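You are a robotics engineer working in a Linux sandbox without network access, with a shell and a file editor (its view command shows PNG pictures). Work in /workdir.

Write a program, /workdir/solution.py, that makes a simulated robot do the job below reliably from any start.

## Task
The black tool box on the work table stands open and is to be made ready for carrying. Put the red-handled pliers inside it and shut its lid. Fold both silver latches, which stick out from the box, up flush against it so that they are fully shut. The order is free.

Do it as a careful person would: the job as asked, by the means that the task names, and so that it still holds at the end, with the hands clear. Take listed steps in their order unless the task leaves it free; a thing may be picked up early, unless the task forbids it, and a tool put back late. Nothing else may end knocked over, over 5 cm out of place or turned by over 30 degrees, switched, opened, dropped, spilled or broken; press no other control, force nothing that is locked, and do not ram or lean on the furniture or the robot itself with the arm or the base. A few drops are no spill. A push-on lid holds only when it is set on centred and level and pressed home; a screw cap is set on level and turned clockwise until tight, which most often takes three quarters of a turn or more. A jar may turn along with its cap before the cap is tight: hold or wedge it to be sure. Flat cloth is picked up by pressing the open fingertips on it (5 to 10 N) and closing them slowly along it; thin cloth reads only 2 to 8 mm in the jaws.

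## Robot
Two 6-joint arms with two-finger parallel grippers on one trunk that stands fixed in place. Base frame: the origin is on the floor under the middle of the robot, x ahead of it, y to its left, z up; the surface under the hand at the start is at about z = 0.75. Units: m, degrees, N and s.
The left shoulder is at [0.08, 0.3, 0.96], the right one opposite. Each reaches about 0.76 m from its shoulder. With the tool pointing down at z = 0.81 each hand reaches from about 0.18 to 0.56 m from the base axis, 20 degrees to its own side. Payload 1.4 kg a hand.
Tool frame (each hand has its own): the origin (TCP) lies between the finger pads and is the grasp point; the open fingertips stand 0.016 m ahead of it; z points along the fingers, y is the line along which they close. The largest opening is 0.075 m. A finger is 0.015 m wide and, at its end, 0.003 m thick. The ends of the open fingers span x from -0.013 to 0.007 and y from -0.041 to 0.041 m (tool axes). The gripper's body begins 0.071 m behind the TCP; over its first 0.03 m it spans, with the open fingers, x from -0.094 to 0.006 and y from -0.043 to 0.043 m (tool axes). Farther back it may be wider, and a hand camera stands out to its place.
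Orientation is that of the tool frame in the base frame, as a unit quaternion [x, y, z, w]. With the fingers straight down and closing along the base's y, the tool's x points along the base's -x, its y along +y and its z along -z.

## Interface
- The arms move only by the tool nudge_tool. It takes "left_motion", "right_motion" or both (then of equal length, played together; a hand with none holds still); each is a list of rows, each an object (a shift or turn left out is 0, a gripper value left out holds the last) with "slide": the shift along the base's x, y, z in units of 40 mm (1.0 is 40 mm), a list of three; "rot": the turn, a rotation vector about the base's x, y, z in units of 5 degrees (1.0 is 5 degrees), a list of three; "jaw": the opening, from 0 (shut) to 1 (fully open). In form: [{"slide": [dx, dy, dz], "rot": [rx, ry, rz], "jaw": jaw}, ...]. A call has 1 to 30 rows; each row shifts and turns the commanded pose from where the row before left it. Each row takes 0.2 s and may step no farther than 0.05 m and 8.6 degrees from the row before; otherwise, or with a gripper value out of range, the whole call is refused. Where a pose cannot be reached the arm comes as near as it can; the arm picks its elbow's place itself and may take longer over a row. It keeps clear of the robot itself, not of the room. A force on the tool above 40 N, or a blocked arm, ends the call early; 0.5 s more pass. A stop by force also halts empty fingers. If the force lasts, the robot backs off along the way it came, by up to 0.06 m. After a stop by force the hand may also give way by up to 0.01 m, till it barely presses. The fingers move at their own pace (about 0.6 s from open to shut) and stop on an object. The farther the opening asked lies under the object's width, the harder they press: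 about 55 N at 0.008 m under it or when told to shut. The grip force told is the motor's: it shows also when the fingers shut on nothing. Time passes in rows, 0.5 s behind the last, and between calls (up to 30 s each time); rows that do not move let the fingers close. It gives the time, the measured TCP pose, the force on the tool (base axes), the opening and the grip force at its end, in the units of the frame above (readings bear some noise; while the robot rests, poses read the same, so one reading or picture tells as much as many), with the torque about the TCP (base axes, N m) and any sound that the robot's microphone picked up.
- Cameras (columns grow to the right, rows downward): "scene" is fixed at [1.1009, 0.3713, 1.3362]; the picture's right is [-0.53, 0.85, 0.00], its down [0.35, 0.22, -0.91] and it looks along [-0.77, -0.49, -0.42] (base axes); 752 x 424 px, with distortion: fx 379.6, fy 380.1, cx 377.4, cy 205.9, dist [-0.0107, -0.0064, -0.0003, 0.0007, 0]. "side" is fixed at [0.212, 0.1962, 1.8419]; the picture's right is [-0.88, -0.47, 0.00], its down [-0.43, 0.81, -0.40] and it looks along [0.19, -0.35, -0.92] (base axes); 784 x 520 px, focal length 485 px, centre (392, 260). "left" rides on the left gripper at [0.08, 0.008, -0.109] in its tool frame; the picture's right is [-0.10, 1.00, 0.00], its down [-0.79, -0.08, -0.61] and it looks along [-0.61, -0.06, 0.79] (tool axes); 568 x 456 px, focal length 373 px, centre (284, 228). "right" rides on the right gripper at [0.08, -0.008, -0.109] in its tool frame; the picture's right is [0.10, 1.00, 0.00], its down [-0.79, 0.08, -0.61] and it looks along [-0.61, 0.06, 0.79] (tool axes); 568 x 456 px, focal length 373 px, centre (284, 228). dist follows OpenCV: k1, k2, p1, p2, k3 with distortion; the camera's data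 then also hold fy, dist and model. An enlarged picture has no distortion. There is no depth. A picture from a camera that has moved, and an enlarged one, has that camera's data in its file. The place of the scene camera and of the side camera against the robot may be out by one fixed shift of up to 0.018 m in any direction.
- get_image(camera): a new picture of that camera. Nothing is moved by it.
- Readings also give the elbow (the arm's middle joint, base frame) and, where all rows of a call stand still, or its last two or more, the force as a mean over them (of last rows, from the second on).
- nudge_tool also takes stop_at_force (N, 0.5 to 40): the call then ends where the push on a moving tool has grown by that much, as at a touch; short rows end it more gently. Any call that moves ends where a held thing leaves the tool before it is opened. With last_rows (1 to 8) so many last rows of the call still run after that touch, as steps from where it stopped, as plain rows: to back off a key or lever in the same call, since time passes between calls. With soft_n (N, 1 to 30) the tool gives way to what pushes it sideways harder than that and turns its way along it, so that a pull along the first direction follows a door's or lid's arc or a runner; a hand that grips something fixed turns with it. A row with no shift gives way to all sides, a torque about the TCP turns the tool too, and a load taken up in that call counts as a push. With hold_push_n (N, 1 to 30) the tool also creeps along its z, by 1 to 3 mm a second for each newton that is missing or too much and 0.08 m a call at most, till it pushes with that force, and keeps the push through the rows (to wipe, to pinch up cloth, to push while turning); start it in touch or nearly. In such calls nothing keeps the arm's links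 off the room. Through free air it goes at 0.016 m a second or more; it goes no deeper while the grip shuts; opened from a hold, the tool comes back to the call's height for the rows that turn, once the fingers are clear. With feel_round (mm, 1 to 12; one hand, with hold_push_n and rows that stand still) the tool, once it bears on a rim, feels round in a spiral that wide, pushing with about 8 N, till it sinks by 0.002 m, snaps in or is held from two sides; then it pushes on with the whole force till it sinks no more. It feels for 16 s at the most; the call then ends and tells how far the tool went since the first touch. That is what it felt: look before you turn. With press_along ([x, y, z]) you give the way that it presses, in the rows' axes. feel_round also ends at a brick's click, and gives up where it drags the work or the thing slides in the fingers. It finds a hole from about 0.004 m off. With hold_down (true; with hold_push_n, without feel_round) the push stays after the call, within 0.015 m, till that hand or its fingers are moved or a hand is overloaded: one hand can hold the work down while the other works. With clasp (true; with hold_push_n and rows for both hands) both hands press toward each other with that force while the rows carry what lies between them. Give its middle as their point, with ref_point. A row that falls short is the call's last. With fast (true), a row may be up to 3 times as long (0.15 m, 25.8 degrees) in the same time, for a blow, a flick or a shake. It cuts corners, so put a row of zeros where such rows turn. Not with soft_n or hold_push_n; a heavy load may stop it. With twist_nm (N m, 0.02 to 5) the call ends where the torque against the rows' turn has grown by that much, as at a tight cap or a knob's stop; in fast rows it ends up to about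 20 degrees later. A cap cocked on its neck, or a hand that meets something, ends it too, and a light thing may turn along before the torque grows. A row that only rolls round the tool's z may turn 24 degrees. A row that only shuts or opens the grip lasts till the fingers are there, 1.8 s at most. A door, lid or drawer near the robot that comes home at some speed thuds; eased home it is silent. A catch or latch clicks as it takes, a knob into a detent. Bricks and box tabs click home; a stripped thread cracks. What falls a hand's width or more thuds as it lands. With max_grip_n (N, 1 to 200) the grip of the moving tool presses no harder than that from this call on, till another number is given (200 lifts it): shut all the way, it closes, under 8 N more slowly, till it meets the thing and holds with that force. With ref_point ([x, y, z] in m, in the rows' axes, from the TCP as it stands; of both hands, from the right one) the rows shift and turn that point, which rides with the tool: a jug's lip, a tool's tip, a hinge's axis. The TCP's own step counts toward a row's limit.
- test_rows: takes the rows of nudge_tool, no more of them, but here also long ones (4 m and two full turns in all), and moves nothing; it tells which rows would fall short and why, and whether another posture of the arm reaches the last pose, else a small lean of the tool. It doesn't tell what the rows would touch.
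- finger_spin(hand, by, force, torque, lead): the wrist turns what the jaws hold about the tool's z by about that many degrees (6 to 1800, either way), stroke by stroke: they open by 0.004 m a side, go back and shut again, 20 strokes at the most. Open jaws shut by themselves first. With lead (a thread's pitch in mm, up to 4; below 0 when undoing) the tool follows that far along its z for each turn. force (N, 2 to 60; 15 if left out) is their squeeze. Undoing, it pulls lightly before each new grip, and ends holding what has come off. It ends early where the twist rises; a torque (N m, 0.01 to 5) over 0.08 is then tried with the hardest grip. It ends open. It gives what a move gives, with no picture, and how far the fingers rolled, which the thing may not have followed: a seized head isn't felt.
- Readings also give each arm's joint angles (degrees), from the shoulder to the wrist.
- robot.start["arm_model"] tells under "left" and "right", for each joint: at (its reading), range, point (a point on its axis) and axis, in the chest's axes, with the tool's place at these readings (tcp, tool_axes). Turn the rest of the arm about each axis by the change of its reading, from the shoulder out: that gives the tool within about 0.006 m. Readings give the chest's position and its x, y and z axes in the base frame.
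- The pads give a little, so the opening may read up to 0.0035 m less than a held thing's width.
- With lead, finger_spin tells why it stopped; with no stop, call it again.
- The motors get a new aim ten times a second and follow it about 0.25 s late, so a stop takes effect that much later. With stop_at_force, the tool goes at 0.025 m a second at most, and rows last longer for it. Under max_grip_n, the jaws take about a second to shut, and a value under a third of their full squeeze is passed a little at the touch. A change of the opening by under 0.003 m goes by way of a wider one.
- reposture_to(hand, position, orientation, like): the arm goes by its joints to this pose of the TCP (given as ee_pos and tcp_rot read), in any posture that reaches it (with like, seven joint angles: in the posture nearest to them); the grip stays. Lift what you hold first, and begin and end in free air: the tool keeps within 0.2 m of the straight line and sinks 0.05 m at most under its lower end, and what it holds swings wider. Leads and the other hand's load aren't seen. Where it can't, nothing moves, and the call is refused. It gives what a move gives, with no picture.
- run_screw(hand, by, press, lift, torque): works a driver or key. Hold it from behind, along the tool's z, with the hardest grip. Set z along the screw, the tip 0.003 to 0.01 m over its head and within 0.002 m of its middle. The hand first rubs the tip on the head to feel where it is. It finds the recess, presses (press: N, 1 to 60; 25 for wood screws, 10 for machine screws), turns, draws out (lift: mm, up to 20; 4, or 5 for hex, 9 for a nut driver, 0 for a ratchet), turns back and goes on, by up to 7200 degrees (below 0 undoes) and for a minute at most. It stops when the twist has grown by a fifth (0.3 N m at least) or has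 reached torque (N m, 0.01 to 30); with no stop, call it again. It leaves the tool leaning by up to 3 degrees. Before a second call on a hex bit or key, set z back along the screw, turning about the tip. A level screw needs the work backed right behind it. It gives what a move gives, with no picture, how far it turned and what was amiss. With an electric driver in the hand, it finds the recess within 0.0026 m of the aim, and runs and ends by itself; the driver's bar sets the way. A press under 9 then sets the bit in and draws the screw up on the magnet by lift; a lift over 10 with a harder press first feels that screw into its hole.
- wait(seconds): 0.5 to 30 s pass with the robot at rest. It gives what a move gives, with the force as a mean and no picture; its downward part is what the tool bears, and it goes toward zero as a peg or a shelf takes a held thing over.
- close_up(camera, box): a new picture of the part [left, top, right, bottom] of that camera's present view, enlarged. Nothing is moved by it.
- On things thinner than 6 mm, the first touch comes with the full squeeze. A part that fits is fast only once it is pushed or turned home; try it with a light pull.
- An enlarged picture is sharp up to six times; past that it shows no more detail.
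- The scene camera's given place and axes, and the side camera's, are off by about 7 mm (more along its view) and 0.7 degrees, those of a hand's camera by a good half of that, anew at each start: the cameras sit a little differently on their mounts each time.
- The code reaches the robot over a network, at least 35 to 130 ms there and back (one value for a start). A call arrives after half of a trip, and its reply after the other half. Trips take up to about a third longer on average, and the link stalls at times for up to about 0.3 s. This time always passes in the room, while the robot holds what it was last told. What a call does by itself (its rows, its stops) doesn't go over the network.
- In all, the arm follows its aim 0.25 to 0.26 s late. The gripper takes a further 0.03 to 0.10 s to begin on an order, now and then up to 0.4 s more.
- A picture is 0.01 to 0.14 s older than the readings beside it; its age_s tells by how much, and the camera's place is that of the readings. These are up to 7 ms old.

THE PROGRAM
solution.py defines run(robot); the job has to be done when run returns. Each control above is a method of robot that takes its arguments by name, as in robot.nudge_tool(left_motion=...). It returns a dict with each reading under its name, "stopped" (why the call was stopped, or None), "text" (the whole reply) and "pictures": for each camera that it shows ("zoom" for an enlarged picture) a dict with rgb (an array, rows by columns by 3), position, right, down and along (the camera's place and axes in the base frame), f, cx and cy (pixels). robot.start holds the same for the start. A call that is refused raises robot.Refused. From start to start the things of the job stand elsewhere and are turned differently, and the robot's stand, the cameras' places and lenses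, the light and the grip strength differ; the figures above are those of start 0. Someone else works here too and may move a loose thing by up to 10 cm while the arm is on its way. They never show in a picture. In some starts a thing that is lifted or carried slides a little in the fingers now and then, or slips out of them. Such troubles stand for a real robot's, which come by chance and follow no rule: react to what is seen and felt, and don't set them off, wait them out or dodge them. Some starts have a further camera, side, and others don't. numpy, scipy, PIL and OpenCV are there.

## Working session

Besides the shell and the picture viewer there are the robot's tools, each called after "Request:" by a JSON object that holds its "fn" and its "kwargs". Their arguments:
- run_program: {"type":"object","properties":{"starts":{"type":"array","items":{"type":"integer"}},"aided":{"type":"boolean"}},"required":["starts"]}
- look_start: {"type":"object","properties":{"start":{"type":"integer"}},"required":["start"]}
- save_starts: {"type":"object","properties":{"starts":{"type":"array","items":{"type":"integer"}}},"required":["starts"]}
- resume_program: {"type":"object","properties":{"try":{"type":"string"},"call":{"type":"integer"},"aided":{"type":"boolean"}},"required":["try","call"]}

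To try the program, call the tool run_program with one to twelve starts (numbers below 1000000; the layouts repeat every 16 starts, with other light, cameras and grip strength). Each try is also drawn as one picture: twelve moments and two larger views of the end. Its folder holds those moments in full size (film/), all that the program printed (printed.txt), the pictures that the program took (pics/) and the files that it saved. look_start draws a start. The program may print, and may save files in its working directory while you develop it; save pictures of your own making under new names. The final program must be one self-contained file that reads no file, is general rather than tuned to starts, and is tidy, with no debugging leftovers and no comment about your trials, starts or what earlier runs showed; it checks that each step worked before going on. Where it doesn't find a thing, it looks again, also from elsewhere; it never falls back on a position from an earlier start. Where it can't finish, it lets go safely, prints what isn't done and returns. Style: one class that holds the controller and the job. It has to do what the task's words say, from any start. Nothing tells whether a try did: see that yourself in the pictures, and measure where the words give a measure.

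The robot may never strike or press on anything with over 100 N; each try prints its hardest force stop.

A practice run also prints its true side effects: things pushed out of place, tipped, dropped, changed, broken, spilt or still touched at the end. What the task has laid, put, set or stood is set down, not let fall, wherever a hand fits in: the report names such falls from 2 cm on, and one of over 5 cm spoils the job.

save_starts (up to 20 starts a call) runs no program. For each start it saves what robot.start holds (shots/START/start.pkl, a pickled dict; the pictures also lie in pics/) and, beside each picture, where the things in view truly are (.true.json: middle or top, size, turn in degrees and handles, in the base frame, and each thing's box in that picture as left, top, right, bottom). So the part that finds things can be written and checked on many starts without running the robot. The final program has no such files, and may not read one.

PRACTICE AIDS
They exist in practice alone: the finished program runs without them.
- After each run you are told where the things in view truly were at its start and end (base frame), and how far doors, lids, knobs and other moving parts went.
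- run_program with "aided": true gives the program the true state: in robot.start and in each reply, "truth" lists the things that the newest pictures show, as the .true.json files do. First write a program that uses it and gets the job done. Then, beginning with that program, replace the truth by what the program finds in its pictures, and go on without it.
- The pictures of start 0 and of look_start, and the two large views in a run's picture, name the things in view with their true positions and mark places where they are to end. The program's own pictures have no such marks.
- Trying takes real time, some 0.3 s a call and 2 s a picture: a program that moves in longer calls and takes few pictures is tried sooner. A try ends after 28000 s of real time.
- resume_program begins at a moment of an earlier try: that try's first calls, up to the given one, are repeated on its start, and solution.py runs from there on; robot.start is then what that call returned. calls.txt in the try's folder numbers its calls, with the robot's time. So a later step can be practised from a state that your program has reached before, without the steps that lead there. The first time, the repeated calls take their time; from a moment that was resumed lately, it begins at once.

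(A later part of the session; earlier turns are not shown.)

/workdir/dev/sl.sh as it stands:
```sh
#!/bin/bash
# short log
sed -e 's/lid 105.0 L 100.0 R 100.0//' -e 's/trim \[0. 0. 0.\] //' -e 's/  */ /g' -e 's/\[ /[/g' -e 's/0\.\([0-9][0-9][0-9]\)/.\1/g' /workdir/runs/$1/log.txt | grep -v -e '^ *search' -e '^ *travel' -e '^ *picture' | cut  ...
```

```bash
cd /workdir; dev/sl.sh 014_start105 250 | sed -e 's/| box.*pl/| pl/' -e 's/trim \[[^]]*\] //' | awk '/^shut_lid/{exit} /seize/{c++} c>=1' | grep -v -e '^ *observe' -e sight_box -e inspect -e find_ -e settle -e back_off| awk '/^ *[lr] t/{b=a; a=$0; next} {if(b!="")print b; if(a!="")print a; a="";b=""; print}' | cut -c1-190 | head -120
```

```text
 seize ['right']
 r t59.2 n6 tip [.031 -.329 .133] err [-3. -2. -1.] [-0.5 0.4 0.1] F [-4.3, -0.9, -1.2] T [-0.11, 0.01, 0.04] w .0751 | pl [.394, -.191, .758] -128.0 tilt 1
 r t60.2 n2 tip [.034 -.327 .096] err [2. -2. 3.] [-0.4 -0.3 0. ] F [-3.8, -0.4, 1.1] T [-0.09, 0.08, -0.04] w .0751 | pl [.394, -.191, .758] -128.0 tilt 1
 sink ['right']
 r t62.8 n1 tip [.033 -.329 .068] err [2. -1. 3.] [-0.3 -0.6 0. ] F [1.1, 0.0, 2.5] T [-0.04, 0.03, -0.02] w .0751 | pl [.394, -.191, .758] -128.0 tilt 1
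 r t63.7 n1 tip [.032 -0.33 .057] err [2. -2. 3.] [-0.3 -0.4 -0. ] F [1.0, -0.3, 2.6] T [-0.08, 0.06, 0.0] w .0751 | pl [.394, -.191, .758] -128.0 tilt 1
 spot right score 0.88 shown 0.89 at [.413 -.187 .763] -128.7 spread 1 raised .000
 r t65.9 n1 tip [.032 -.329 .055] err [4. -3. 3.] [-0.2 -0.7 0.1] F [-0.1, -0.8, 2.7] T [-0.05, 0.07, -0.01] w .0751 | pl [.394, -.191, .758] -128.0 tilt 1
 r t66.8 n1 tip [0.03 -0.33 .052] err [3. -3. 2.] [-0.2 -0.5 0.2] F [0.3, -0.2, 1.4] T [-0.02, 0.02, 0.02] w .0751 | pl [.394, -.191, .758] -128.0 tilt 1
 sink ['right']
 r t67.6 n1 tip [.029 -.328 .045] err [5. -1. 8.] [0.1 -1.1 0.4] F [-0.8, -1.2, 6.6] T [-0.39, -0.3, -0.13] w .0748 | pl [.394, -.191, .758] -128.0 tilt 1
 r t68.6 n1 tip [.029 -.323 .041] err [9. 3. 16.] [0.4 -2.4 0.3] F [-4.7, 1.0, 14.4] T [-0.76, -0.56, -0.27] w .0745 | pl [.394, -.191, .758] -128.0 tilt 1
 spot right score 0.26 shown 0.82 at [.397 -0.24 0.8 ] -143.3 spread 25 raised .037
 spot right score 0.87 shown 0.90 at [.414 -.188 .763] -128.9 spread 0 raised .000
 note_obstacle ['right']
 !! something lies too close beside the pliers
 !! something lies too close beside the pliers
 !! something lies too close beside the pliers
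 !! something lies too close beside the pliers
draw_back []
 r t75.3 n4 tip [-0.02 -.339 .126] err [-2. -1. -6.] [-0.3 0.5 -0. ] F [-0.2, -1.8, -2.8] T [0.02, -0.07, 0.03] w .0751 | pl [.394, -.191, .758] -128.0 tilt 1
 r t80.8 n24 tip [0.13 -0.6 .241] err [0. 2. -5.] [0.5 0.1 0.3] F [2.1, -0.7, -0.2] T [0.05, -0.03, 0.08] w .0751 | pl [.394, -.191, .758] -128.0 tilt 1
 angle lid 105.0 [316, 212, 142, 73, -4, -68, -106, -124, -127, -143, -172, -166, -231, -223, -182, -161, -71, 72, -10, -97, 113, 241, 373, 296, 142, 99, 317, 594, 373, 214, 182, 230, 499, 5
stow_pliers []
 r t90.0 n30 tip [0.03 -0.35 .177] err [-0. -1. 1.] [0.6 -0.3 -0.6] F [-3.1, -2.3, -0.1] T [0.04, -0.05, -0.08] w .0751 | pl [.394, -.191, .758] -128.0 tilt 1
 spot right score 0.95 shown 1.00 at [.409 -.195 .763] -127.4 spread 1 raised .000
 pick_up []
 r t102.0 n13 tip [.065 -.256 .254] err [-4. -1. -2.] [-0.5 0.2 0.3] F [-5.5, -0.1, -2.2] T [-0.09, -0.03, 0.0] w .0751 | pl [.394, -.191, .758] -128.0 tilt 1
 r t106.7 n12 tip [.032 -0.39 .135] err [2. 1. 2.] [0.8 -0.9 -0.6] F [-4.7, -1.6, 0.8] T [0.1, -0.04, -0.04] w .0751 | pl [.394, -.191, .758] -128.0 tilt 1
 spot right score 0.91 shown 1.00 at [.402 -.194 .764] -127.6 spread 1 raised .000
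 seize ['right']
 r t117.6 n9 tip [.035 -.408 .135] err [1. -0. -2.] [0.4 0.5 -0.5] F [5.1, 2.7, 0.2] T [0.01, 0.05, -0.07] w .0441 | pl [.394, -.191, .758] -128.0 tilt 1
 r t118.7 n2 tip [.034 -.406 .099] err [1. 2. 2.] [0.7 -0.3 -0.2] F [0.6, -1.6, 3.8] T [0.01, 0.05, 0.01] w .0441 | pl [.394, -.191, .758] -128.0 tilt 1
 sink ['right']
 r t120.4 n1 tip [.034 -.405 .075] err [1. 1. 3.] [0.6 -0.2 -0.2] F [0.3, -0.4, 1.7] T [0.04, 0.06, -0.03] w .0441 | pl [.394, -.191, .758] -128.0 tilt 1
 r t121.2 n1 tip [.034 -.406 0.06 ] err [1. 2. 3.] [0.6 -0.2 -0.2] F [0.6, 0.3, 2.6] T [0.03, 0.08, 0.01] w .0441 | pl [.394, -.191, .758] -128.0 tilt 1
 spot right score 0.84 shown 0.98 at [.409 -.191 .764] -127.7 spread 1 raised .000
 r t123.3 n1 tip [0.04 -.407 .057] err [-0. 2. 1.] [0.4 -0.1 -0. ] F [-2.0, 1.1, 1.4] T [-0.02, 0.01, -0.07] w .0441 | pl [.394, -.191, .758] -128.0 tilt 1
 r t124.1 n1 tip [0.04 -.407 .057] err [1. 1. 1.] [0.4 -0.1 -0. ] F [-2.2, 0.0, 0.3] T [0.03, 0.01, -0.04] w .0441 | pl [.394, -.191, .758] -128.0 tilt 1
 sink ['right']
 r t125.9 n1 tip [.041 -.406 .033] err [1. 1. 2.] [0.5 -0.3 0.1] F [0.0, 0.8, 1.9] T [-0.02, 0.05, 0.0] w .0441 | pl [.394, -.191, .758] -128.0 tilt 1
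 r t126.8 n1 tip [.041 -.405 0.02 ] err [2. 2. 2.] [0.5 -0.3 0.1] F [0.3, -0.2, 2.2] T [0.03, 0.06, -0.01] w .0441 | pl [.394, -.191, .758] -128.0 tilt 1
 touch_down ['right']
 r t129.4 n1 tip [.041 -.405 .011] err [3. 1. 5.] [0.5 -0.3 0.1] F [0.5, 1.3, 5.2] T [0.09, 0.13, -0.01] w .0441 | pl [.394, -.191, .758] -128.0 tilt 1
 r t130.2 n1 tip [.041 -.405 .011] err [3. 2. 9.] [0.5 -0.5 0.2] F [-0.4, 0.8, 7.4] T [0.1, 0.2, 0.0] w .0441 | pl [.394, -.191, .758] -128.0 tilt 1
 spot right score 0.74 shown 0.46 at [.426 -.172 .767] 48.9 spread 0 raised .003
 spot right score 0.74 shown 0.49 at [.433 -.165 .764] 48.9 spread 0 raised .000
 !! the pliers have moved
 !! the pliers have moved
 !! the pliers have moved
draw_back []
 r t138.4 n4 tip [.014 -.418 .149] err [-1. -1. -5.] [-0.3 0.6 -0.1] F [0.3, -0.5, -1.9] T [-0.01, -0.06, 0.02] w .0441 | pl [.394, -.191, .758] -128.0 tilt 1
 r t142.1 n15 tip [.132 -.602 0.24 ] err [-1. -1. -4.] [0. 0.6 0.2] F [0.7, 0.0, -2.3] T [-0.09, -0.04, 0.04] w .0441 | pl [.394, -.191, .758] -128.0 tilt 1
 angle lid 105.0 [310, 195, 120, 49, -23, -79, -109, -131, -140, -145, -170, -156, -217, -227, -199, -170, -72, 68, 9, -73, 98, 242, 365, 275, 160, 127, 295, 295, 370, 205, 191, 231, 458, 47
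stow_pliers []
 r t147.3 n12 tip [.015 -.363 .178] err [1. -1. 2.] [-0.9 -0.3 -0.1] F [-0.1, -1.6, 0.0] T [-0.1, -0.03, -0.02] w .0441 | pl [.394, -.191, .758] -128.0 tilt 1
 spot right score 0.92 shown 1.00 at [.409 -.195 .763] -127.4 spread 1 raised .000
 pick_up []
 r t160.3 n21 tip [.026 -.244 .205] err [-3. -1. -0.] [0.4 0.3 -0.5] F [-7.4, -2.9, -3.0] T [0.01, 0.11, -0.09] w .0441 | pl [.394, -.191, .758] -128.0 tilt 1
 r t164.1 n9 tip [0.03 -.374 .168] err [2. 1. -3.] [0.6 0.1 -0.4] F [3.3, 1.4, -0.1] T [0.08, -0.01, -0.02] w .0441 | pl [.394, -.191, .758] -128.0 tilt 1
 spot right score 0.94 shown 1.00 at [.411 -.195 .763] -127.5 spread 0 raised .000
 seize ['right']
 r t173.9 n6 tip [.004 -0.32 .133] err [-1. 0. 2.] [0. -0.3 0.6] F [-5.0, -1.8, -1.2] T [-0.09, 0.0, 0.05] w .038 | pl [.394, -.191, .758] -128.0 tilt 1
 r t175.0 n2 tip [.005 -.318 .095] err [2. 2. 4.] [0.2 -1. 0.6] F [-3.5, -0.3, 2.3] T [-0.07, 0.01, 0.02] w .038 | pl [.394, -.191, .758] -128.0 tilt 1
 sink ['right']
 r t177.6 n1 tip [.006 -.319 .067] err [2. 1. 5.] [0.1 -0.8 0.4] F [0.2, 0.0, 1.3] T [-0.03, 0.02, 0.0] w .038 | pl [.394, -.191, .758] -128.0 tilt 1
 r t178.5 n1 tip [.006 -.318 .056] err [3. 2. 5.] [0.2 -0.9 0.4] F [0.9, 0.0, 3.3] T [-0.08, 0.06, 0.0] w .038 | pl [.394, -.191, .758] -128.0 tilt 1
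 spot right score 0.94 shown 0.78 at [.413 -.195 .763] -128.8 spread 1 raised .000
 r t180.4 n1 tip [.008 -0.32 0.05 ] err [1. 2. 3.] [0.1 -0.7 0.5] F [1.1, 1.1, 0.8] T [0.01, 0.02, 0.06] w .038 | pl [.394, -.191, .758] -128.0 tilt 1
 sink ['right']
 r t182.1 n1 tip [.008 -0.32 .025] err [2. 3. 4.] [0.2 -0.7 0.5] F [0.1, 1.1, 1.6] T [-0.01, 0.04, 0.03] w .038 | pl [.394, -.191, .758] -128.0 tilt 1
 r t183.0 n1 tip [.008 -0.32 .014] err [2. 3. 5.] [0.2 -0.8 0.5] F [-1.9, -0.6, 2.4] T [-0.03, 0.02, 0.07] w .038 | pl [.394, -.191, .758] -128.0 tilt 1
 touch_down ['right']
 r t186.4 n1 tip [.008 -.319 .002] err [3. 3. 9.] [0.2 -0.9 0.4] F [-0.1, 0.3, 4.3] T [0.06, 0.07, 0.03] w .038 | pl [.394, -.191, .758] -128.0 tilt 1
 r t187.3 n1 tip [.008 -.319 .002] err [3. 3. 13.] [0.2 -0.9 0.4] F [-2.0, -0.1, 6.8] T [0.05, 0.09, 0.02] w .038 | pl [.394, -.191, .758] -128.0 tilt 1
 spot right score 0.89 shown 0.72 at [.413 -.194 .764] -130.2 spread 2 raised .001
 spot right score 0.89 shown 0.72 at [.414 -.193 .763] -130.3 spread 2 raised .000
 r t190.9 n4 tip [.007 -.319 .001] err [3. 5. 12.] [0.6 -0.5 0.4] F [-1.8, 1.3, 6.2] T [0.04, 0.06, 0.13] w .0133 | pl [0.39, -.189, .758] -133.0 tilt 1
 tug ['right']
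 r t199.4 n4 tip [-.052 -.328 .104] err [-1. -3. -5.] [-0.5 0.8 0.1] F [-0.8, -0.4, -2.1] T [0.05, -0.04, 0.03] w .0313 | pl [.357, -0.16, .758] -134.0 tilt 1
 r t200.9 n4 tip [-.058 -0.33 .138] err [-2. -2. -6.] [-0.7 0.8 0.2] F [-0.2, -2.1, -2.9] T [0.02, -0.03, 0.07] w .0313 | pl [.357, -0.16, .758] -134.0 tilt 1
stow_pliers []
 r t203.5 n9 tip [-.059 -.321 .225] err [-1. -0. -5.] [-0.1 0.6 -0.3] F [0.8, 2.3, -1.4] T [0.1, 0.05, -0.12] w .0313 | pl [.357, -0.16, .758] -134.0 tilt 1
 spot right score 0.97 shown 1.00 at [.374 -.165 .764] -132.8 spread 0 raised .000
 pick_up []
 r t211.4 n14 tip [-.012 -.277 .182] err [0. 1. -1.] [-0.6 0.4 0.1] F [2.7, 1.4, -0.3] T [-0.08, -0.04, -0.04] w .0313 | pl [.357, -0.16, .758] -134.0 tilt 1
 r t214.6 n6 tip [.062 -.438 .169] err [5. 2. 1.] [0.7 -0.6 0.1] F [3.9, 1.7, 1.7] T [0.01, -0.01, -0.09] w .0313 | pl [.357, -0.16, .758] -134.0 tilt 1
 spot right score 0.94 shown 1.00 at [.371 -.166 .763] -133.7 spread 0 raised .000
 seize ['right']
 r t219.6 n6 tip [-0.02 -.346 .138] err [1. -0. 3.] [-0.2 -0.3 -0.3] F [-0.7, -0.4, 1.9] T [-0.07, 0.02, 0.01] w .0748 | pl [.357, -0.16, .758] -134.0 tilt 1
 r t220.7 n2 tip [-0.02 -.345 .098] err [2. 1. 3.] [0. -0.5 -0.3] F [0.8, -1.3, 2.3] T [-0.04, 0.03, 0.04] w .0748 | pl [.357, -0.16, .758] -134.0 tilt 1
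 sink ['right']
 r t223.2 n1 tip [-.018 -.345 .069] err [3. 0. 4.] [-0.2 -0.3 -0.4] F [2.7, 0.8, 2.5] T [-0.03, 0.07, -0.06] w .0748 | pl [.357, -0.16, .758] -134.0 tilt 1
 r t224.2 n1 tip [-.018 -.345 .059] err [2. 0. 4.] [-0.2 -0.3 -0.4] F [-0.3, 0.2, 1.5] T [-0.07, 0.05, 0.01] w .0748 | pl [.357, -0.16, .758] -134.0 tilt 1
 spot right score 0.91 shown 0.87 at [.375 -.162 .763] -133.3 spread 0 raised .000
 r t226.3 n1 tip [-0.02 -.346 .055] err [2. 2. 4.] [0.1 -0.5 -0.3] F [-0.3, -0.7, 0.0] T [0.07, 0.02, -0.05] w .0748 | pl [.357, -0.16, .758] -134.0 tilt 1
 sink ['right']
 r t228.0 n1 tip [-.019 -.345 .029] err [3. 2. 3.] [-0.1 -0.2 -0.3] F [-0.2, -0.7, 2.7] T [-0.02, 0.1, 0.01] w .0748 | pl [.357, -0.16, .758] -134.0 tilt 1
 r t228.9 n1 tip [-.019 -.346 .017] err [2. 2. 3.] [-0.1 -0.2 -0.3] F [0.3, -0.2, 0.8] T [0.0, 0.04, -0.08] w .0748 | pl [.357, -0.16, .758] -134.0 tilt 1
 touch_down ['right']
 r t233.2 n1 tip [-.019 -.346 .002] err [2. 2. 8.] [0.3 -0.3 -0.2] F [-2.0, -2.8, 10.7] T [0.16, 0.25, 0.1] w .0748 | pl [.357, -0.16, .758] -134.0 tilt 1
 r t234.0 n1 tip [-0.02 -.346 .002] err [2. 2. 12.] [0.5 -0.2 -0.3] F [-5.1, -3.7, 14.5] T [0.22, 0.27, 0.15] w .0745 | pl [.357, -0.16, .758] -134.0 tilt 1
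 spot right score 0.82 shown 1.00 at [.381 -.156 .759] -133.3 spread 1 raised -.003
 spot right score 0.83 shown 1.00 at [.376 -.161 .763] -133.2 spread 0 raised .000
 r t240.8 n1 tip [-.019 -.333 .027] err [-0. 0. -2.] [-0.1 0.4 -0.1] F [3.6, 2.4, -2.6] T [-0.03, 0.02, -0.02] w .0748 | pl [.357, -0.16, .758] -134.0 tilt 1
 r t241.7 n1 tip [-.019 -.332 .028] err [-0. 0. -2.] [-0. 0.3 -0.2] F [3.0, 1.7, -2.8] T [0.01, 0.01, -0.03] w .0748 | pl [.357, -0.16, .758] -134.0 tilt 1
 sink ['right']
 r t242.6 n1 tip [-.017 -0.33 .027] err [3. 1. 4.] [0.2 -0.6 -0.2] F [-1.6, 0.8, 2.2] T [0.0, 0.04, -0.05] w .0748 | pl [.357, -0.16, .758] -134.0 tilt 1
 r t243.4 n1 tip [-.018 -0.33 0.02 ] err [2. 2. 5.] [0.2 -0.4 -0.1] F [0.6, -0.5, 4.0] T [-0.06, 0.09, 0.02] w .0748 | pl [.357, -0.16, .758] -134.0 tilt 1
 touch_down ['right']
 r t249.4 n1 tip [-.019 -.331 .001] err [2. 2. 14.] [0.7 -0.3 -0.1] F [-4.5, -2.5, 16.2] T [0.09, 0.17, 0.14] w .0748 | pl [.357, -0.16, .758] -134.0 tilt 1
 r t250.3 n1 tip [-.019 -.331 .001] err [2. 2. 18.] [0.7 -0.3 -0.1] F [-7.4, -4.8, 21.8] T [0.01, 0.14, 0.18] w .0748 | pl [.357, -0.16, .758] -134.0 tilt 1
 spot right score 0.82 shown 0.98 at [.381 -.156 .759] -133.4 spread 1 raised -.004
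 spot right score 0.84 shown 0.96 at [.376 -.162 .763] -133.4 spread 0 raised .000
 r t254.5 n4 tip [-.019 -.329 .001] err [3. 3. 18.] [1.1 -0.6 -0. ] F [-7.7, -4.7, 19.9] T [0.08, -0.17, 0.01] w .051 | pl [.358, -0.16, .758] -134.0 tilt 1
 lift_out ['right']
 r t261.2 n19 tip [-.022 -.331 .189] err [-8. -3. -13.] [-0.9 2.4 0.1] F [-0.2, -0.5, -4.4] T [0.01, -0.02, 0.02] w .0508 | pl [.353, -.161, .943] -134.0 tilt 3
 set_down ['right']
 r t275.9 n1 tip [-.007 .044 .246] err [-6. 0. -23.] [-1.6 3.3 0.3] F [-4.4, -3.0, -2.8] T [0.08, 0.04, 0.02] w .0508 | pl [.629, .094, .996] -121.0 tilt 56
 r t281.0 n22 tip [.041 .001 .038] err [-11. -2. -13.] [-1.1 2.8 0.1] F [-1.8, -0.5, -0.8] T [-0.06, 0.07, -0.07] w .0508 | pl [.633, .032, .795] -125.0 tilt 39
```

```bash
cd /workdir && wc -l main.py && sed -n 1,420p main.py
```

```text
1439 main.py
"""Puts the pliers into the tool box, eases its lid shut and folds up both latches.

The box is found by fitting a model of its edges to the pictures. Every fit also tells how far
that camera and its arm are out, so the hands are aimed by where they truly are. Each step picks
the best of many tool paths by reach and clearance, and is checked before the next one begins.
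Units are metres and degrees; joint angles and the estimator's state are in radians.
"""
from typing import NamedTuple

import cv2
import numpy as np
from numpy.linalg import inv, norm
from scipy.ndimage import map_coordinates
from scipy.optimize import minimize
from scipy.spatial.transform import Rotation

X, Y, Z = range(3)
SIDES = ("left", "right")

# The box. Its frame lies in the middle of its floor: x toward the hinge, y along it, z up.
DEPTH, LENGTH, WALL = 0.1025, 0.2, 0.003  # half depth, half length, wall
BOTTOM, RIM, LID_TOP = -0.004, 0.1185, 0.1745
HINGE = (0.108, 0.0, 0.1195)
LATCH_PIVOTS = ((-0.1085, 0.11, 0.091), (-0.1085, -0.11, 0.091))
LATCH_PLATE = ((-0.0115, -0.021, -0.002), (-0.0085, 0.021, 0.052))  # from its pivot, when shut
BODY, LID, LEFT_LATCH, RIGHT_LATCH = range(4)
PART_NAMES = ("body", "lid", "left latch", "right latch")
WIDE_OPEN = (0.0, 105.0, 100.0, 100.0)
LID_BALANCE = 60.0  # within some ten degrees of this the lid stands by itself
LID_LAG = 5.0  # behind the soft arm that draws it
# The fingertips' track (x, z): down in front of a latch, in under it, up, home, and away again.
LATCH_TRACK = ((-0.2, 0.16), (-0.19, 0.05), (-0.14, 0.05), (-0.142, 0.11), (-0.137, 0.126), (-0.117, 0.123), (-0.18, 0.16))

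# The pliers. Their frame lies in the pivot, x toward the jaws; the lines (x, y) are those of the left half.
HANDLE = ((-0.125, 0.0205), (-0.105, 0.021), (-0.087, 0.021), (-0.067, 0.019), (-0.047, 0.0168), (-0.036, 0.015))
STEEL = ((-0.026, 0.0125), (-0.01, 0.007), (0.0, 0.0), (0.016, -0.006), (0.036, -0.004))
PLIERS_BALANCE = -0.052  # where they are carried
PLIERS_MIDDLE = 0.009  # above what they lie on
DANGLING = ((0, 0, -0.045), (0, 0, -0.085))  # from the tool, should they swing down in the fingers
HELD = 0.046  # the jaws' opening across both handles
PITCHES = (-30, -15, 0, 15, 30)  # of the tool along the pliers

# The robot.
TABLE = 0.75
CLUTTER = 0.09  # the hands travel higher than this above the table
OBSTACLE = (0.05, 0.12, CLUTTER / 2)  # the half size given to a thing that a hand has met there
BUMP = 12.0  # newtons; more than the joints' friction shows on the way down
OPEN, PINCH = 0.075, 0.038  # openings of the jaws
UPPER_ARM, FOREARM, FOREARM_CRANK, WRIST = 0.264, 0.2522, 0.2402, 0.074
TOOL_LENGTH, TOOL_CRANK = 0.1663, 0.044
TRUNK = (((-0.06, -0.44, 0.8), (0.17, 0.44, 0.87)), ((-0.05, -0.04, 0.87), (0.04, 0.04, 1.6)))
DOWN = np.diag([-1.0, 1.0, -1.0, 1.0])
FINGERTIP = np.array([(1, 0, 0, 0.003), (0, 1, 0, 0), (0, 0, 1, -0.016), (0, 0, 0, 1)])  # the tool, from its tips
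# Balls (x, y, z, radius) in the tool's frame; a finger's y counts from its pad outward.
FINGER_BALLS = np.array([
    (-0.005, 0.001, 0.010, 0.007), (-0.007, 0.003, -0.004, 0.011), (-0.005, 0.006, -0.022, 0.012),
    (-0.025, 0.005, -0.022, 0.011), (-0.008, 0.012, -0.044, 0.016), (-0.035, 0.012, -0.044, 0.016),
    (-0.060, 0.012, -0.050, 0.014), (-0.082, 0.012, -0.060, 0.013), (-0.008, 0.017, -0.065, 0.016),
    (-0.045, 0.017, -0.065, 0.016)])
HAND_BALLS = np.array(
    [(x, y, -0.075, 0.017) for x in (-0.008, -0.044, -0.08) for y in (-0.034, -0.011, 0.011, 0.034)]
    + [(-0.044, 0, z, 0.033) for z in (-0.1, -0.135, -0.17)] + [(-0.08, 0, -0.095, 0.02)]
    + [(x, 0, -0.12, 0.012) for x in (0.0, 0.025, 0.05)] + [(0.086, 0, -0.117, 0.025)])


def other(side):
    return "left" if side == "right" else "right"


def turn(axis, degrees):
    """Turns about a frame's own axis, as 4 x 4 matrices."""
    angle = np.radians(degrees)
    pose = np.zeros(np.shape(angle) + (4, 4)) + np.eye(4)
    i, j = (axis + 1) % 3, (axis + 2) % 3
    pose[..., i, i] = pose[..., j, j] = np.cos(angle)
    pose[..., j, i], pose[..., i, j] = np.sin(angle), -np.sin(angle)
    return pose


def shift(x=0.0, y=0.0, z=0.0):
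    """Shifts, as 4 x 4 matrices."""
    offset = np.stack(np.broadcast_arrays(x, y, z), -1)
    pose = np.zeros(offset.shape[:-1] + (4, 4)) + np.eye(4)
    pose[..., :3, 3] = offset
    return pose


def to_pose(vector):
    """The pose for a shift and a rotation vector."""
    vector = np.asarray(vector, float)
    pose = shift(vector[..., 0], vector[..., 1], vector[..., 2])
    pose[..., :3, :3] = Rotation.from_rotvec(vector[..., 3:]).as_matrix()
    return pose


def to_vector(pose):
    """The shift and the rotation vector of a pose."""
    return np.r_[pose[:3, 3], Rotation.from_matrix(pose[:3, :3]).as_rotvec()]


def place(pose, points):
    """Points (n, 3) of a frame in the frame that holds it."""
    return np.asarray(points) @ np.swapaxes(pose[..., :3, :3], -1, -2) + pose[..., None, :3, 3]


def grid(*values):
    """All combinations of the values, each as a column."""
    return [axis.reshape(-1, 1) for axis in np.meshgrid(*(np.asarray(v, float) for v in values))]


def distances(points, frame, half):
    """From points to a cuboid; below zero inside it."""
    beyond = abs((points - frame[:3, 3]) @ frame[:3, :3]) - half
    return norm(np.maximum(beyond, 0), axis=-1) + np.minimum(beyond.max(-1), 0)


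def leaning(heading, tilt, lean=0.0):
    """The tool with its fingers down, tilted forward by tilt and sideways by lean."""
    return turn(Z, heading) @ turn(X, lean) @ turn(Y, -np.asarray(tilt)) @ DOWN


def best_of(plans):
    """The plan with the highest merit, or None."""
    return max(filter(None, plans), key=lambda plan: plan[0], default=None)


class Pliers(NamedTuple):
    """Where the pliers are and how far they are spread; how well they matched, and how much of them showed."""

    pose: np.ndarray
    spread: float = 0.0
    score: float = 0.0
    shown: float = 0.0

    def points(self, half=HANDLE + STEEL):
        """Points (x, y) of the left half and their twins on the right, in the frame that holds the pliers."""
        left = np.c_[half, np.zeros(len(half))] @ turn(Z, self.spread / 2)[:3, :3]
        return place(self.pose, np.vstack([left, left * (1, -1, 1)]))

    def width(self, along):
        """Across both halves, at that place along them."""
        x, y = np.transpose(HANDLE + STEEL)
        return 2 * (np.interp(along, x, abs(y)) + abs(along) * np.tan(np.radians(self.spread / 2))) + 0.012

    def moved(self, change):
        return self._replace(pose=change @ self.pose)

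    @property
    def middle(self):
        return place(self.pose, [(PLIERS_BALANCE, 0, 0)])[0]

    @property
    def likely(self):
        return self.score > 0.56 and self.shown > 0.2

    @property
    def sure(self):
        return self.score > 0.68 and self.shown > 0.85


class ToolBoxPacker:
    """The controller and the job. A step that cannot go on raises RuntimeError."""

    ROWS = {"box": 0, "left arm": 1, "right arm": 2, "left": 3, "right": 4, "scene": 5, "side": 6}

    def __init__(self, robot):
        self.robot = robot
        self.reading = start = robot.start
        self.rng = np.random.default_rng(0)
        self.fixed_cameras = [name for name in ("side", "scene") if name in start["pictures"]]
        self.shoulder, self.joint_sign, self.joint_range = {}, {}, {}
        for side in SIDES:
            model = start["arm_model"][side]
            points, axes = np.array(model["point"]) + start["chest position"], np.array(model["axis"])
            self.shoulder[side] = np.r_[points[0, :2], points[1, 2]]
            self.joint_sign[side] = np.sign([axes[0, Z], 1, 1, 1, -axes[5, X], -axes[6, Z]])
            self.joint_range[side] = np.sort([self.joints_from(side, end) for end in np.transpose(model["range"])], 0)
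        self.aim = {side: self.read_pose(side) for side in SIDES}
        self.trim = {side: np.zeros(3) for side in SIDES}
        self.jaw = {side: OPEN for side in SIDES}
        self.load = {side: None for side in SIDES}  # the pliers, in the frame of the tool that holds them
        self.pliers = None  # where they were last known to lie
        self.obstacles = []  # the frames of things met beside them; x points into each
        self.way_up = None  # the path on which they were lifted
        self.ease = {}  # each hand's merit in setting them down, by PITCHES
        self.lenses = {side: dict(start["pictures"][side]) for side in SIDES}
        self.lens_mounts = {side: inv(self.aim[side]) @ self.given_pose(self.lenses[side]) for side in SIDES}

        # The estimator: the box's pose, each arm's joint errors and each camera's mounting error.
        self.state = np.zeros((len(self.ROWS), 6))
        self.state[0, Z] = TABLE + 0.01
        arm = np.radians([1.0, 1.0, 1.5, 2.0, 2.0, 4.0])
        hand_camera = np.r_[0.002, 0.002, 0.003, np.radians([0.4] * 3)]
        fixed_camera = np.r_[0.01, 0.01, 0.013, np.radians([0.6] * 3)]
        box = np.r_[1.0, 1.0, 0.015, np.radians([2.0, 2.0, 180.0])]
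        self.covariance = np.diag(np.r_[box, arm, arm, hand_camera, hand_camera, fixed_camera, fixed_camera] ** 2)
        self.last_look = {side: self.read_joints(side) for side in SIDES}
        self.box_found = False
        self.angles = np.array(WIDE_OPEN)
        self.build_box_model()

    # ------------------------------------------------------------------ kinematics

    def joints_from(self, side, degrees):
        """Heading, shoulder, elbow, wrist pitch, wrist swing and roll from the seven readings."""
        return np.radians(np.delete(degrees, 2) - [0, 0, 0, 0, 90, 0]) * self.joint_sign[side]

    def read_joints(self, side):
        return self.joints_from(side, self.reading[side + "_joint angles"])

    def read_pose(self, side):
        pose = shift(*self.reading[side + "_ee_pos"])
        pose[:3, :3] = Rotation.from_quat(self.reading[side + "_tcp_rot"]).as_matrix()
        return pose

    def joint_errors(self, side):
        return self.state[self.ROWS[side + " arm"]]

    def joints(self, side):
        """The joints' true angles."""
        return self.inverse(side, self.read_pose(side))[0] + self.joint_errors(side)

    def tool(self, side):
        """The tool's true pose."""
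        return self.forward(side, self.joints(side))

    def links(self, side, joints):
        """The frames of the upper arm, the forearm, the wrist and the tool; z runs along each."""
        q = np.moveaxis(np.degrees(joints), -1, 0)
        crank = np.degrees(FOREARM_CRANK)
        upper = shift(*self.shoulder[side]) @ turn(Z, q[0]) @ shift(x=0.02) @ turn(Y, q[1])
        fore = upper @ shift(z=UPPER_ARM) @ turn(Y, q[2] - crank)
        wrist = fore @ shift(z=FOREARM) @ turn(Y, q[3] + crank)
        tool = wrist @ shift(z=WRIST) @ turn(X, q[4]) @ turn(Z, q[5]) @ shift(TOOL_CRANK, 0, TOOL_LENGTH)
        return upper, fore, wrist, tool

    def forward(self, side, joints):
        return self.links(side, joints)[-1]

    def inverse(self, side, pose):
        """The joint angles for tool poses, and the degrees left to the nearest joint limit."""
        x, z = pose[..., :3, X], pose[..., :3, Z]
        centre = pose[..., :3, 3] - TOOL_LENGTH * z - TOOL_CRANK * x - self.shoulder[side]
        heading = np.arctan2(centre[..., Y], centre[..., X])
        cos, sin = np.cos(heading), np.sin(heading)
        swing = np.arcsin(np.clip(z[..., X] * sin - z[..., Y] * cos, -1, 1))
        pitch = (np.arctan2(z[..., X] * cos + z[..., Y] * sin, z[..., Z]) + 0.6) % (2 * np.pi) - 0.6
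        out = np.hypot(centre[..., X], centre[..., Y]) - 0.02 - WRIST * np.sin(pitch)
        up = centre[..., Z] - WRIST * np.cos(pitch)
        bend = np.arccos(np.clip((out**2 + up**2 - UPPER_ARM**2 - FOREARM**2) / (2 * UPPER_ARM * FOREARM), -1, 1))
        shoulder = np.arctan2(out, up) - np.arctan2(FOREARM * np.sin(bend), UPPER_ARM + FOREARM * np.cos(bend))
        elbow = bend + FOREARM_CRANK
        unrolled = np.stack([np.cos(pitch) * cos, np.cos(pitch) * sin, -np.sin(pitch)], -1)
        roll = np.arctan2((x * np.cross(z, unrolled)).sum(-1), (x * unrolled).sum(-1))
        joints = np.stack([heading, shoulder, elbow, pitch - shoulder - elbow, swing, roll], -1)
        return joints, self.joint_room(side, joints)

    def joint_room(self, side, joints):
        """Degrees to the nearest limit, by the true and by the read angles; a straight elbow is one."""
        low, high = self.joint_range[side]
        errors = self.joint_errors(side)
        room = np.minimum(joints - low - np.maximum(errors, 0), high - joints + np.minimum(errors, 0)).min(-1)
        return np.degrees(np.minimum(room, joints[..., 2] - FOREARM_CRANK - np.radians(14)))

    # ------------------------------------------------------------------ the box and the room

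    def build_box_model(self):
        """Sets up the box's solids and points along its edges, each in the frame of the shut box."""
        solids, edges = [], []
        for part, closed, rim in ((BODY, BOTTOM, RIM), (LID, LID_TOP, RIM + 0.001)):
            inner = closed + (-BOTTOM if part == BODY else -WALL)
            name = PART_NAMES[part]
            solids.append((part, "floor" if part == BODY else name, (-DEPTH, -LENGTH, closed), (DEPTH, LENGTH, inner)))
            for s in (-1, 1):
                solids.append((part, name, (s * DEPTH, -LENGTH, closed), (s * (DEPTH - WALL), LENGTH, rim)))
                solids.append((part, "lid side" if part == LID else name,
                               (-DEPTH, s * LENGTH, closed), (DEPTH, s * (LENGTH - WALL), rim)))
            for inset, far in ((0.0, closed), (WALL, inner)):
                corners = np.array([(-1, -1), (-1, 1), (1, 1), (1, -1)]) * (DEPTH - inset, LENGTH - inset)
                for a, b in zip(corners, np.roll(corners, 1, 0)):
                    edges += [(part, (*a, rim), (*b, rim)), (part, (*a, far), (*b, far)), (part, (*a, rim), (*a, far))]
        solids.append((LID, "handle", (-0.008, -0.075, LID_TOP + 0.022), (0.008, 0.075, LID_TOP + 0.038)))
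        for part, pivot in zip((LEFT_LATCH, RIGHT_LATCH), LATCH_PIVOTS):
            low, high = np.add(LATCH_PLATE, pivot)
            solids.append((part, PART_NAMES[part], low, high))
            x = (low[X] + high[X]) / 2
            corners = [(x, low[Y], low[Z]), (x, low[Y], high[Z]), (x, high[Y], high[Z]), (x, high[Y], low[Z])]
            edges += [(part, a, b) for a, b in zip(corners, corners[1:])]
        self.solid_part, self.solid_name, low, high = (np.array(column) for column in zip(*solids))
        self.solid_frame, self.solid_half = shift(*((low + high) / 2).T), abs(high - low) / 2
        starts, steps, parts, numbers = [], [], [], []
        for number, (part, a, b) in enumerate(edges):
            count = int(norm(np.subtract(b, a)) / (0.014 if part <= LID else 0.006))
            starts.append(np.linspace(a, b, 2 * count + 1)[1::2])
            steps += [np.subtract(b, a) / count] * count
            parts += [part] * count
            numbers += [number] * count
        self.edge_point, self.edge_step = np.vstack(starts), np.array(steps)
        self.edge_part, self.edge_number = np.array(parts), np.array(numbers)

    @staticmethod
    def part_pose(part, angle):
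        """Where the lid or a latch stands in the box's frame when it is open by that angle."""
        pivot = np.array(HINGE if part == LID else LATCH_PIVOTS[part - LEFT_LATCH])
        return shift(*pivot) @ turn(Y, angle if part == LID else -np.asarray(angle)) @ shift(*-pivot)

    def part_poses(self, angles):
        return np.array([np.eye(4)] + [self.part_pose(part, angles[part]) for part in range(LID, RIGHT_LATCH + 1)])

    def edges(self, angles):
        """The points on the box's edges and the step from each to the next, in the box's frame."""
        poses = self.part_poses(angles)[self.edge_part]
        points = np.einsum("nij,nj->ni", poses[:, :3, :3], self.edge_point) + poses[:, :3, 3]
        return points, np.einsum("nij,nj->ni", poses[:, :3, :3], self.edge_step)

    @staticmethod
    def box_from(vector):
        x, y, z, roll, pitch, yaw = np.moveaxis(vector, -1, 0)
        return shift(x, y, z) @ turn(Z, np.degrees(yaw)) @ turn(Y, np.degrees(pitch)) @ turn(X, np.degrees(roll))

    @property
    def box(self):
        return self.box_from(self.state[0])

    @property
    def table(self):
        """The table's height: that of the box's lower end."""
        if not self.box_found:
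            return TABLE
        return place(self.box, [(0, -LENGTH, BOTTOM), (0, LENGTH, BOTTOM)])[:, Z].min()

    def solids(self, angles=None, box=None, floor=0.0):
        """The frames, half sizes and names of all that is in the way, with the table raised by floor."""
        low, high = np.transpose(TRUNK + (((-2, -2, 0), (2, 2, self.table + floor)),), (1, 0, 2))
        frames, halves, names = shift(*((low + high) / 2).T), (high - low) / 2, np.array(["trunk", "trunk", "table"])
        for frame in self.obstacles:
            frames, halves, names = np.vstack([frames, [frame]]), np.vstack([halves, OBSTACLE]), np.r_[names, ["obstacle"]]
        if box is None and not self.box_found:
            return frames, halves, names
        parts = self.part_poses(self.angles if angles is None else angles)[self.solid_part]
        placed = (self.box if box is None else box) @ parts @ self.solid_frame
        return np.vstack([frames, placed]), np.vstack([halves, self.solid_half]), np.r_[names, self.solid_name]

    def balls(self, side, joints, jaw):
        """Balls that cover an arm: those of the fingers, the hand, the forearm and the upper arm."""
        upper, fore, wrist, tool = self.links(side, joints)
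        finger = FINGER_BALLS + (0, jaw / 2, 0, 0)
        groups = (
            (tool, np.vstack([finger, finger * (1, -1, 1, 1)])),
            (tool, HAND_BALLS),
            (wrist, np.array([(0, 0, 0, 0.044), (-0.04, 0, WRIST, 0.04), (-0.068, 0, WRIST, 0.04)])),
            (fore, np.array([(-0.055 * (1 - s), 0, s * FOREARM, 0.038) for s in (0.2, 0.4, 0.6, 0.8)])),
            (upper, np.array([(0, 0, s * UPPER_ARM, 0.045) for s in (-0.15, 0, 0.2, 0.4, 0.6, 0.8, 1)])))
        return [(place(frame, balls[:, :3]), balls[:, 3]) for frame, balls in groups]

    def arm_balls(self, side):
        centres, radii = zip(*self.balls(side, self.joints(side), self.reading[side + "_grip_width"]))
        return np.vstack(centres), np.concatenate(radii)

    def clearance(self, side, joints, jaw, solids, touch=(), load=None):
        """The least distance of the arm from the solids, from itself and from the other arm.

        The fingers and the pliers in them (load) may touch the solids named in touch.
        """
        frames, halves, names = solids
        fingers, hand, wrist, fore, upper = self.balls(side, joints, jaw)
        soft = [fingers]
        if load is not None:
            tool = self.forward(side, joints)
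            points = np.concatenate([place(tool, load.points()), tool[..., None, :3, 3] + DANGLING], -2)
            soft.append((points, np.full(points.shape[-2], 0.014)))
        other_arm = self.arm_balls(other(side))
        least = np.full(joints.shape[:-1], np.inf)
        for groups, skipped in ((soft, touch), ([hand, wrist, fore], ())):
            centres = np.concatenate([group[0] for group in groups], -2)
            radii = np.concatenate([group[1] for group in groups])
            for frame, half, name in zip(frames, halves, names):
                if name not in skipped:
                    least = np.minimum(least, (distances(centres, frame, half) - radii).min(-1))
        pairs = [(group, upper) for group in (*soft, hand)] + [(group, other_arm) for group in (*soft, hand, wrist, fore)]
        for (a, radii_a), (b, radii_b) in pairs:
            squares = (a**2).sum(-1)[..., None] + (b**2).sum(-1)[..., None, :] - 2 * a @ np.swapaxes(b, -1, -2)
            least = np.minimum(least, (np.sqrt(np.maximum(squares, 0)) - radii_a[:, None] - radii_b).min((-1, -2)))
        return least

    # ------------------------------------------------------------------ moving

    def move(self, side, poses, jaws=None, pace=0.03, **options):
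        """Takes the tool through true poses in straight lines, pace metres a row at most."""
        poses = np.reshape(poses, (-1, 4, 4))
        jaws = np.broadcast_to(self.jaw[side] if jaws is None else jaws, len(poses))
        goals = shift(*self.trim[side]) @ self.forward(side, self.inverse(side, poses)[0] - self.joint_errors(side))
        rows = []
        for goal, jaw in zip(goals, jaws):
            slide = goal[:3, 3] - self.aim[side][:3, 3]
            rotation = np.degrees(to_vector(goal @ inv(self.aim[side]))[3:])
            count = int(max(norm(slide) / pace, norm(rotation) / min(7.0, 400 * pace))) + 1
            rows += [{"slide": (slide / count / 0.04).tolist(), "rot": (rotation / count / 5).tolist(),
                      "jaw": float(np.clip(jaw / OPEN, 0, 1))}] * count
            self.aim[side], self.jaw[side] = goal, jaw
        for first in range(0, len(rows), 30):
            self.play(side, rows[first:first + 30], **options)

    def play(self, side, rows, **options):
        """Sends one call. If it ends early, the commanded pose starts anew from where the tool is."""
        try:
            self.reading = self.robot.nudge_tool(**{side + "_motion": rows}, **options)
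            trouble = self.reading["stopped"] or ("out of reach" in self.reading["text"] and "a pose is out of reach")
        except self.robot.Refused as refusal:
            trouble = f"a move was refused ({refusal})"
        if trouble:
            self.aim[side], self.trim[side] = self.read_pose(side), np.zeros(3)
            raise RuntimeError(f"{side} hand: {trouble}")

    def grip(self, side, opening, force=200):
        """Opens or shuts the fingers and returns the width that they reach."""
        self.jaw[side] = opening
        self.play(side, [{"jaw": float(opening / OPEN)}] * 4, max_grip_n=force)
        return self.reading[side + "_grip_width"]
```

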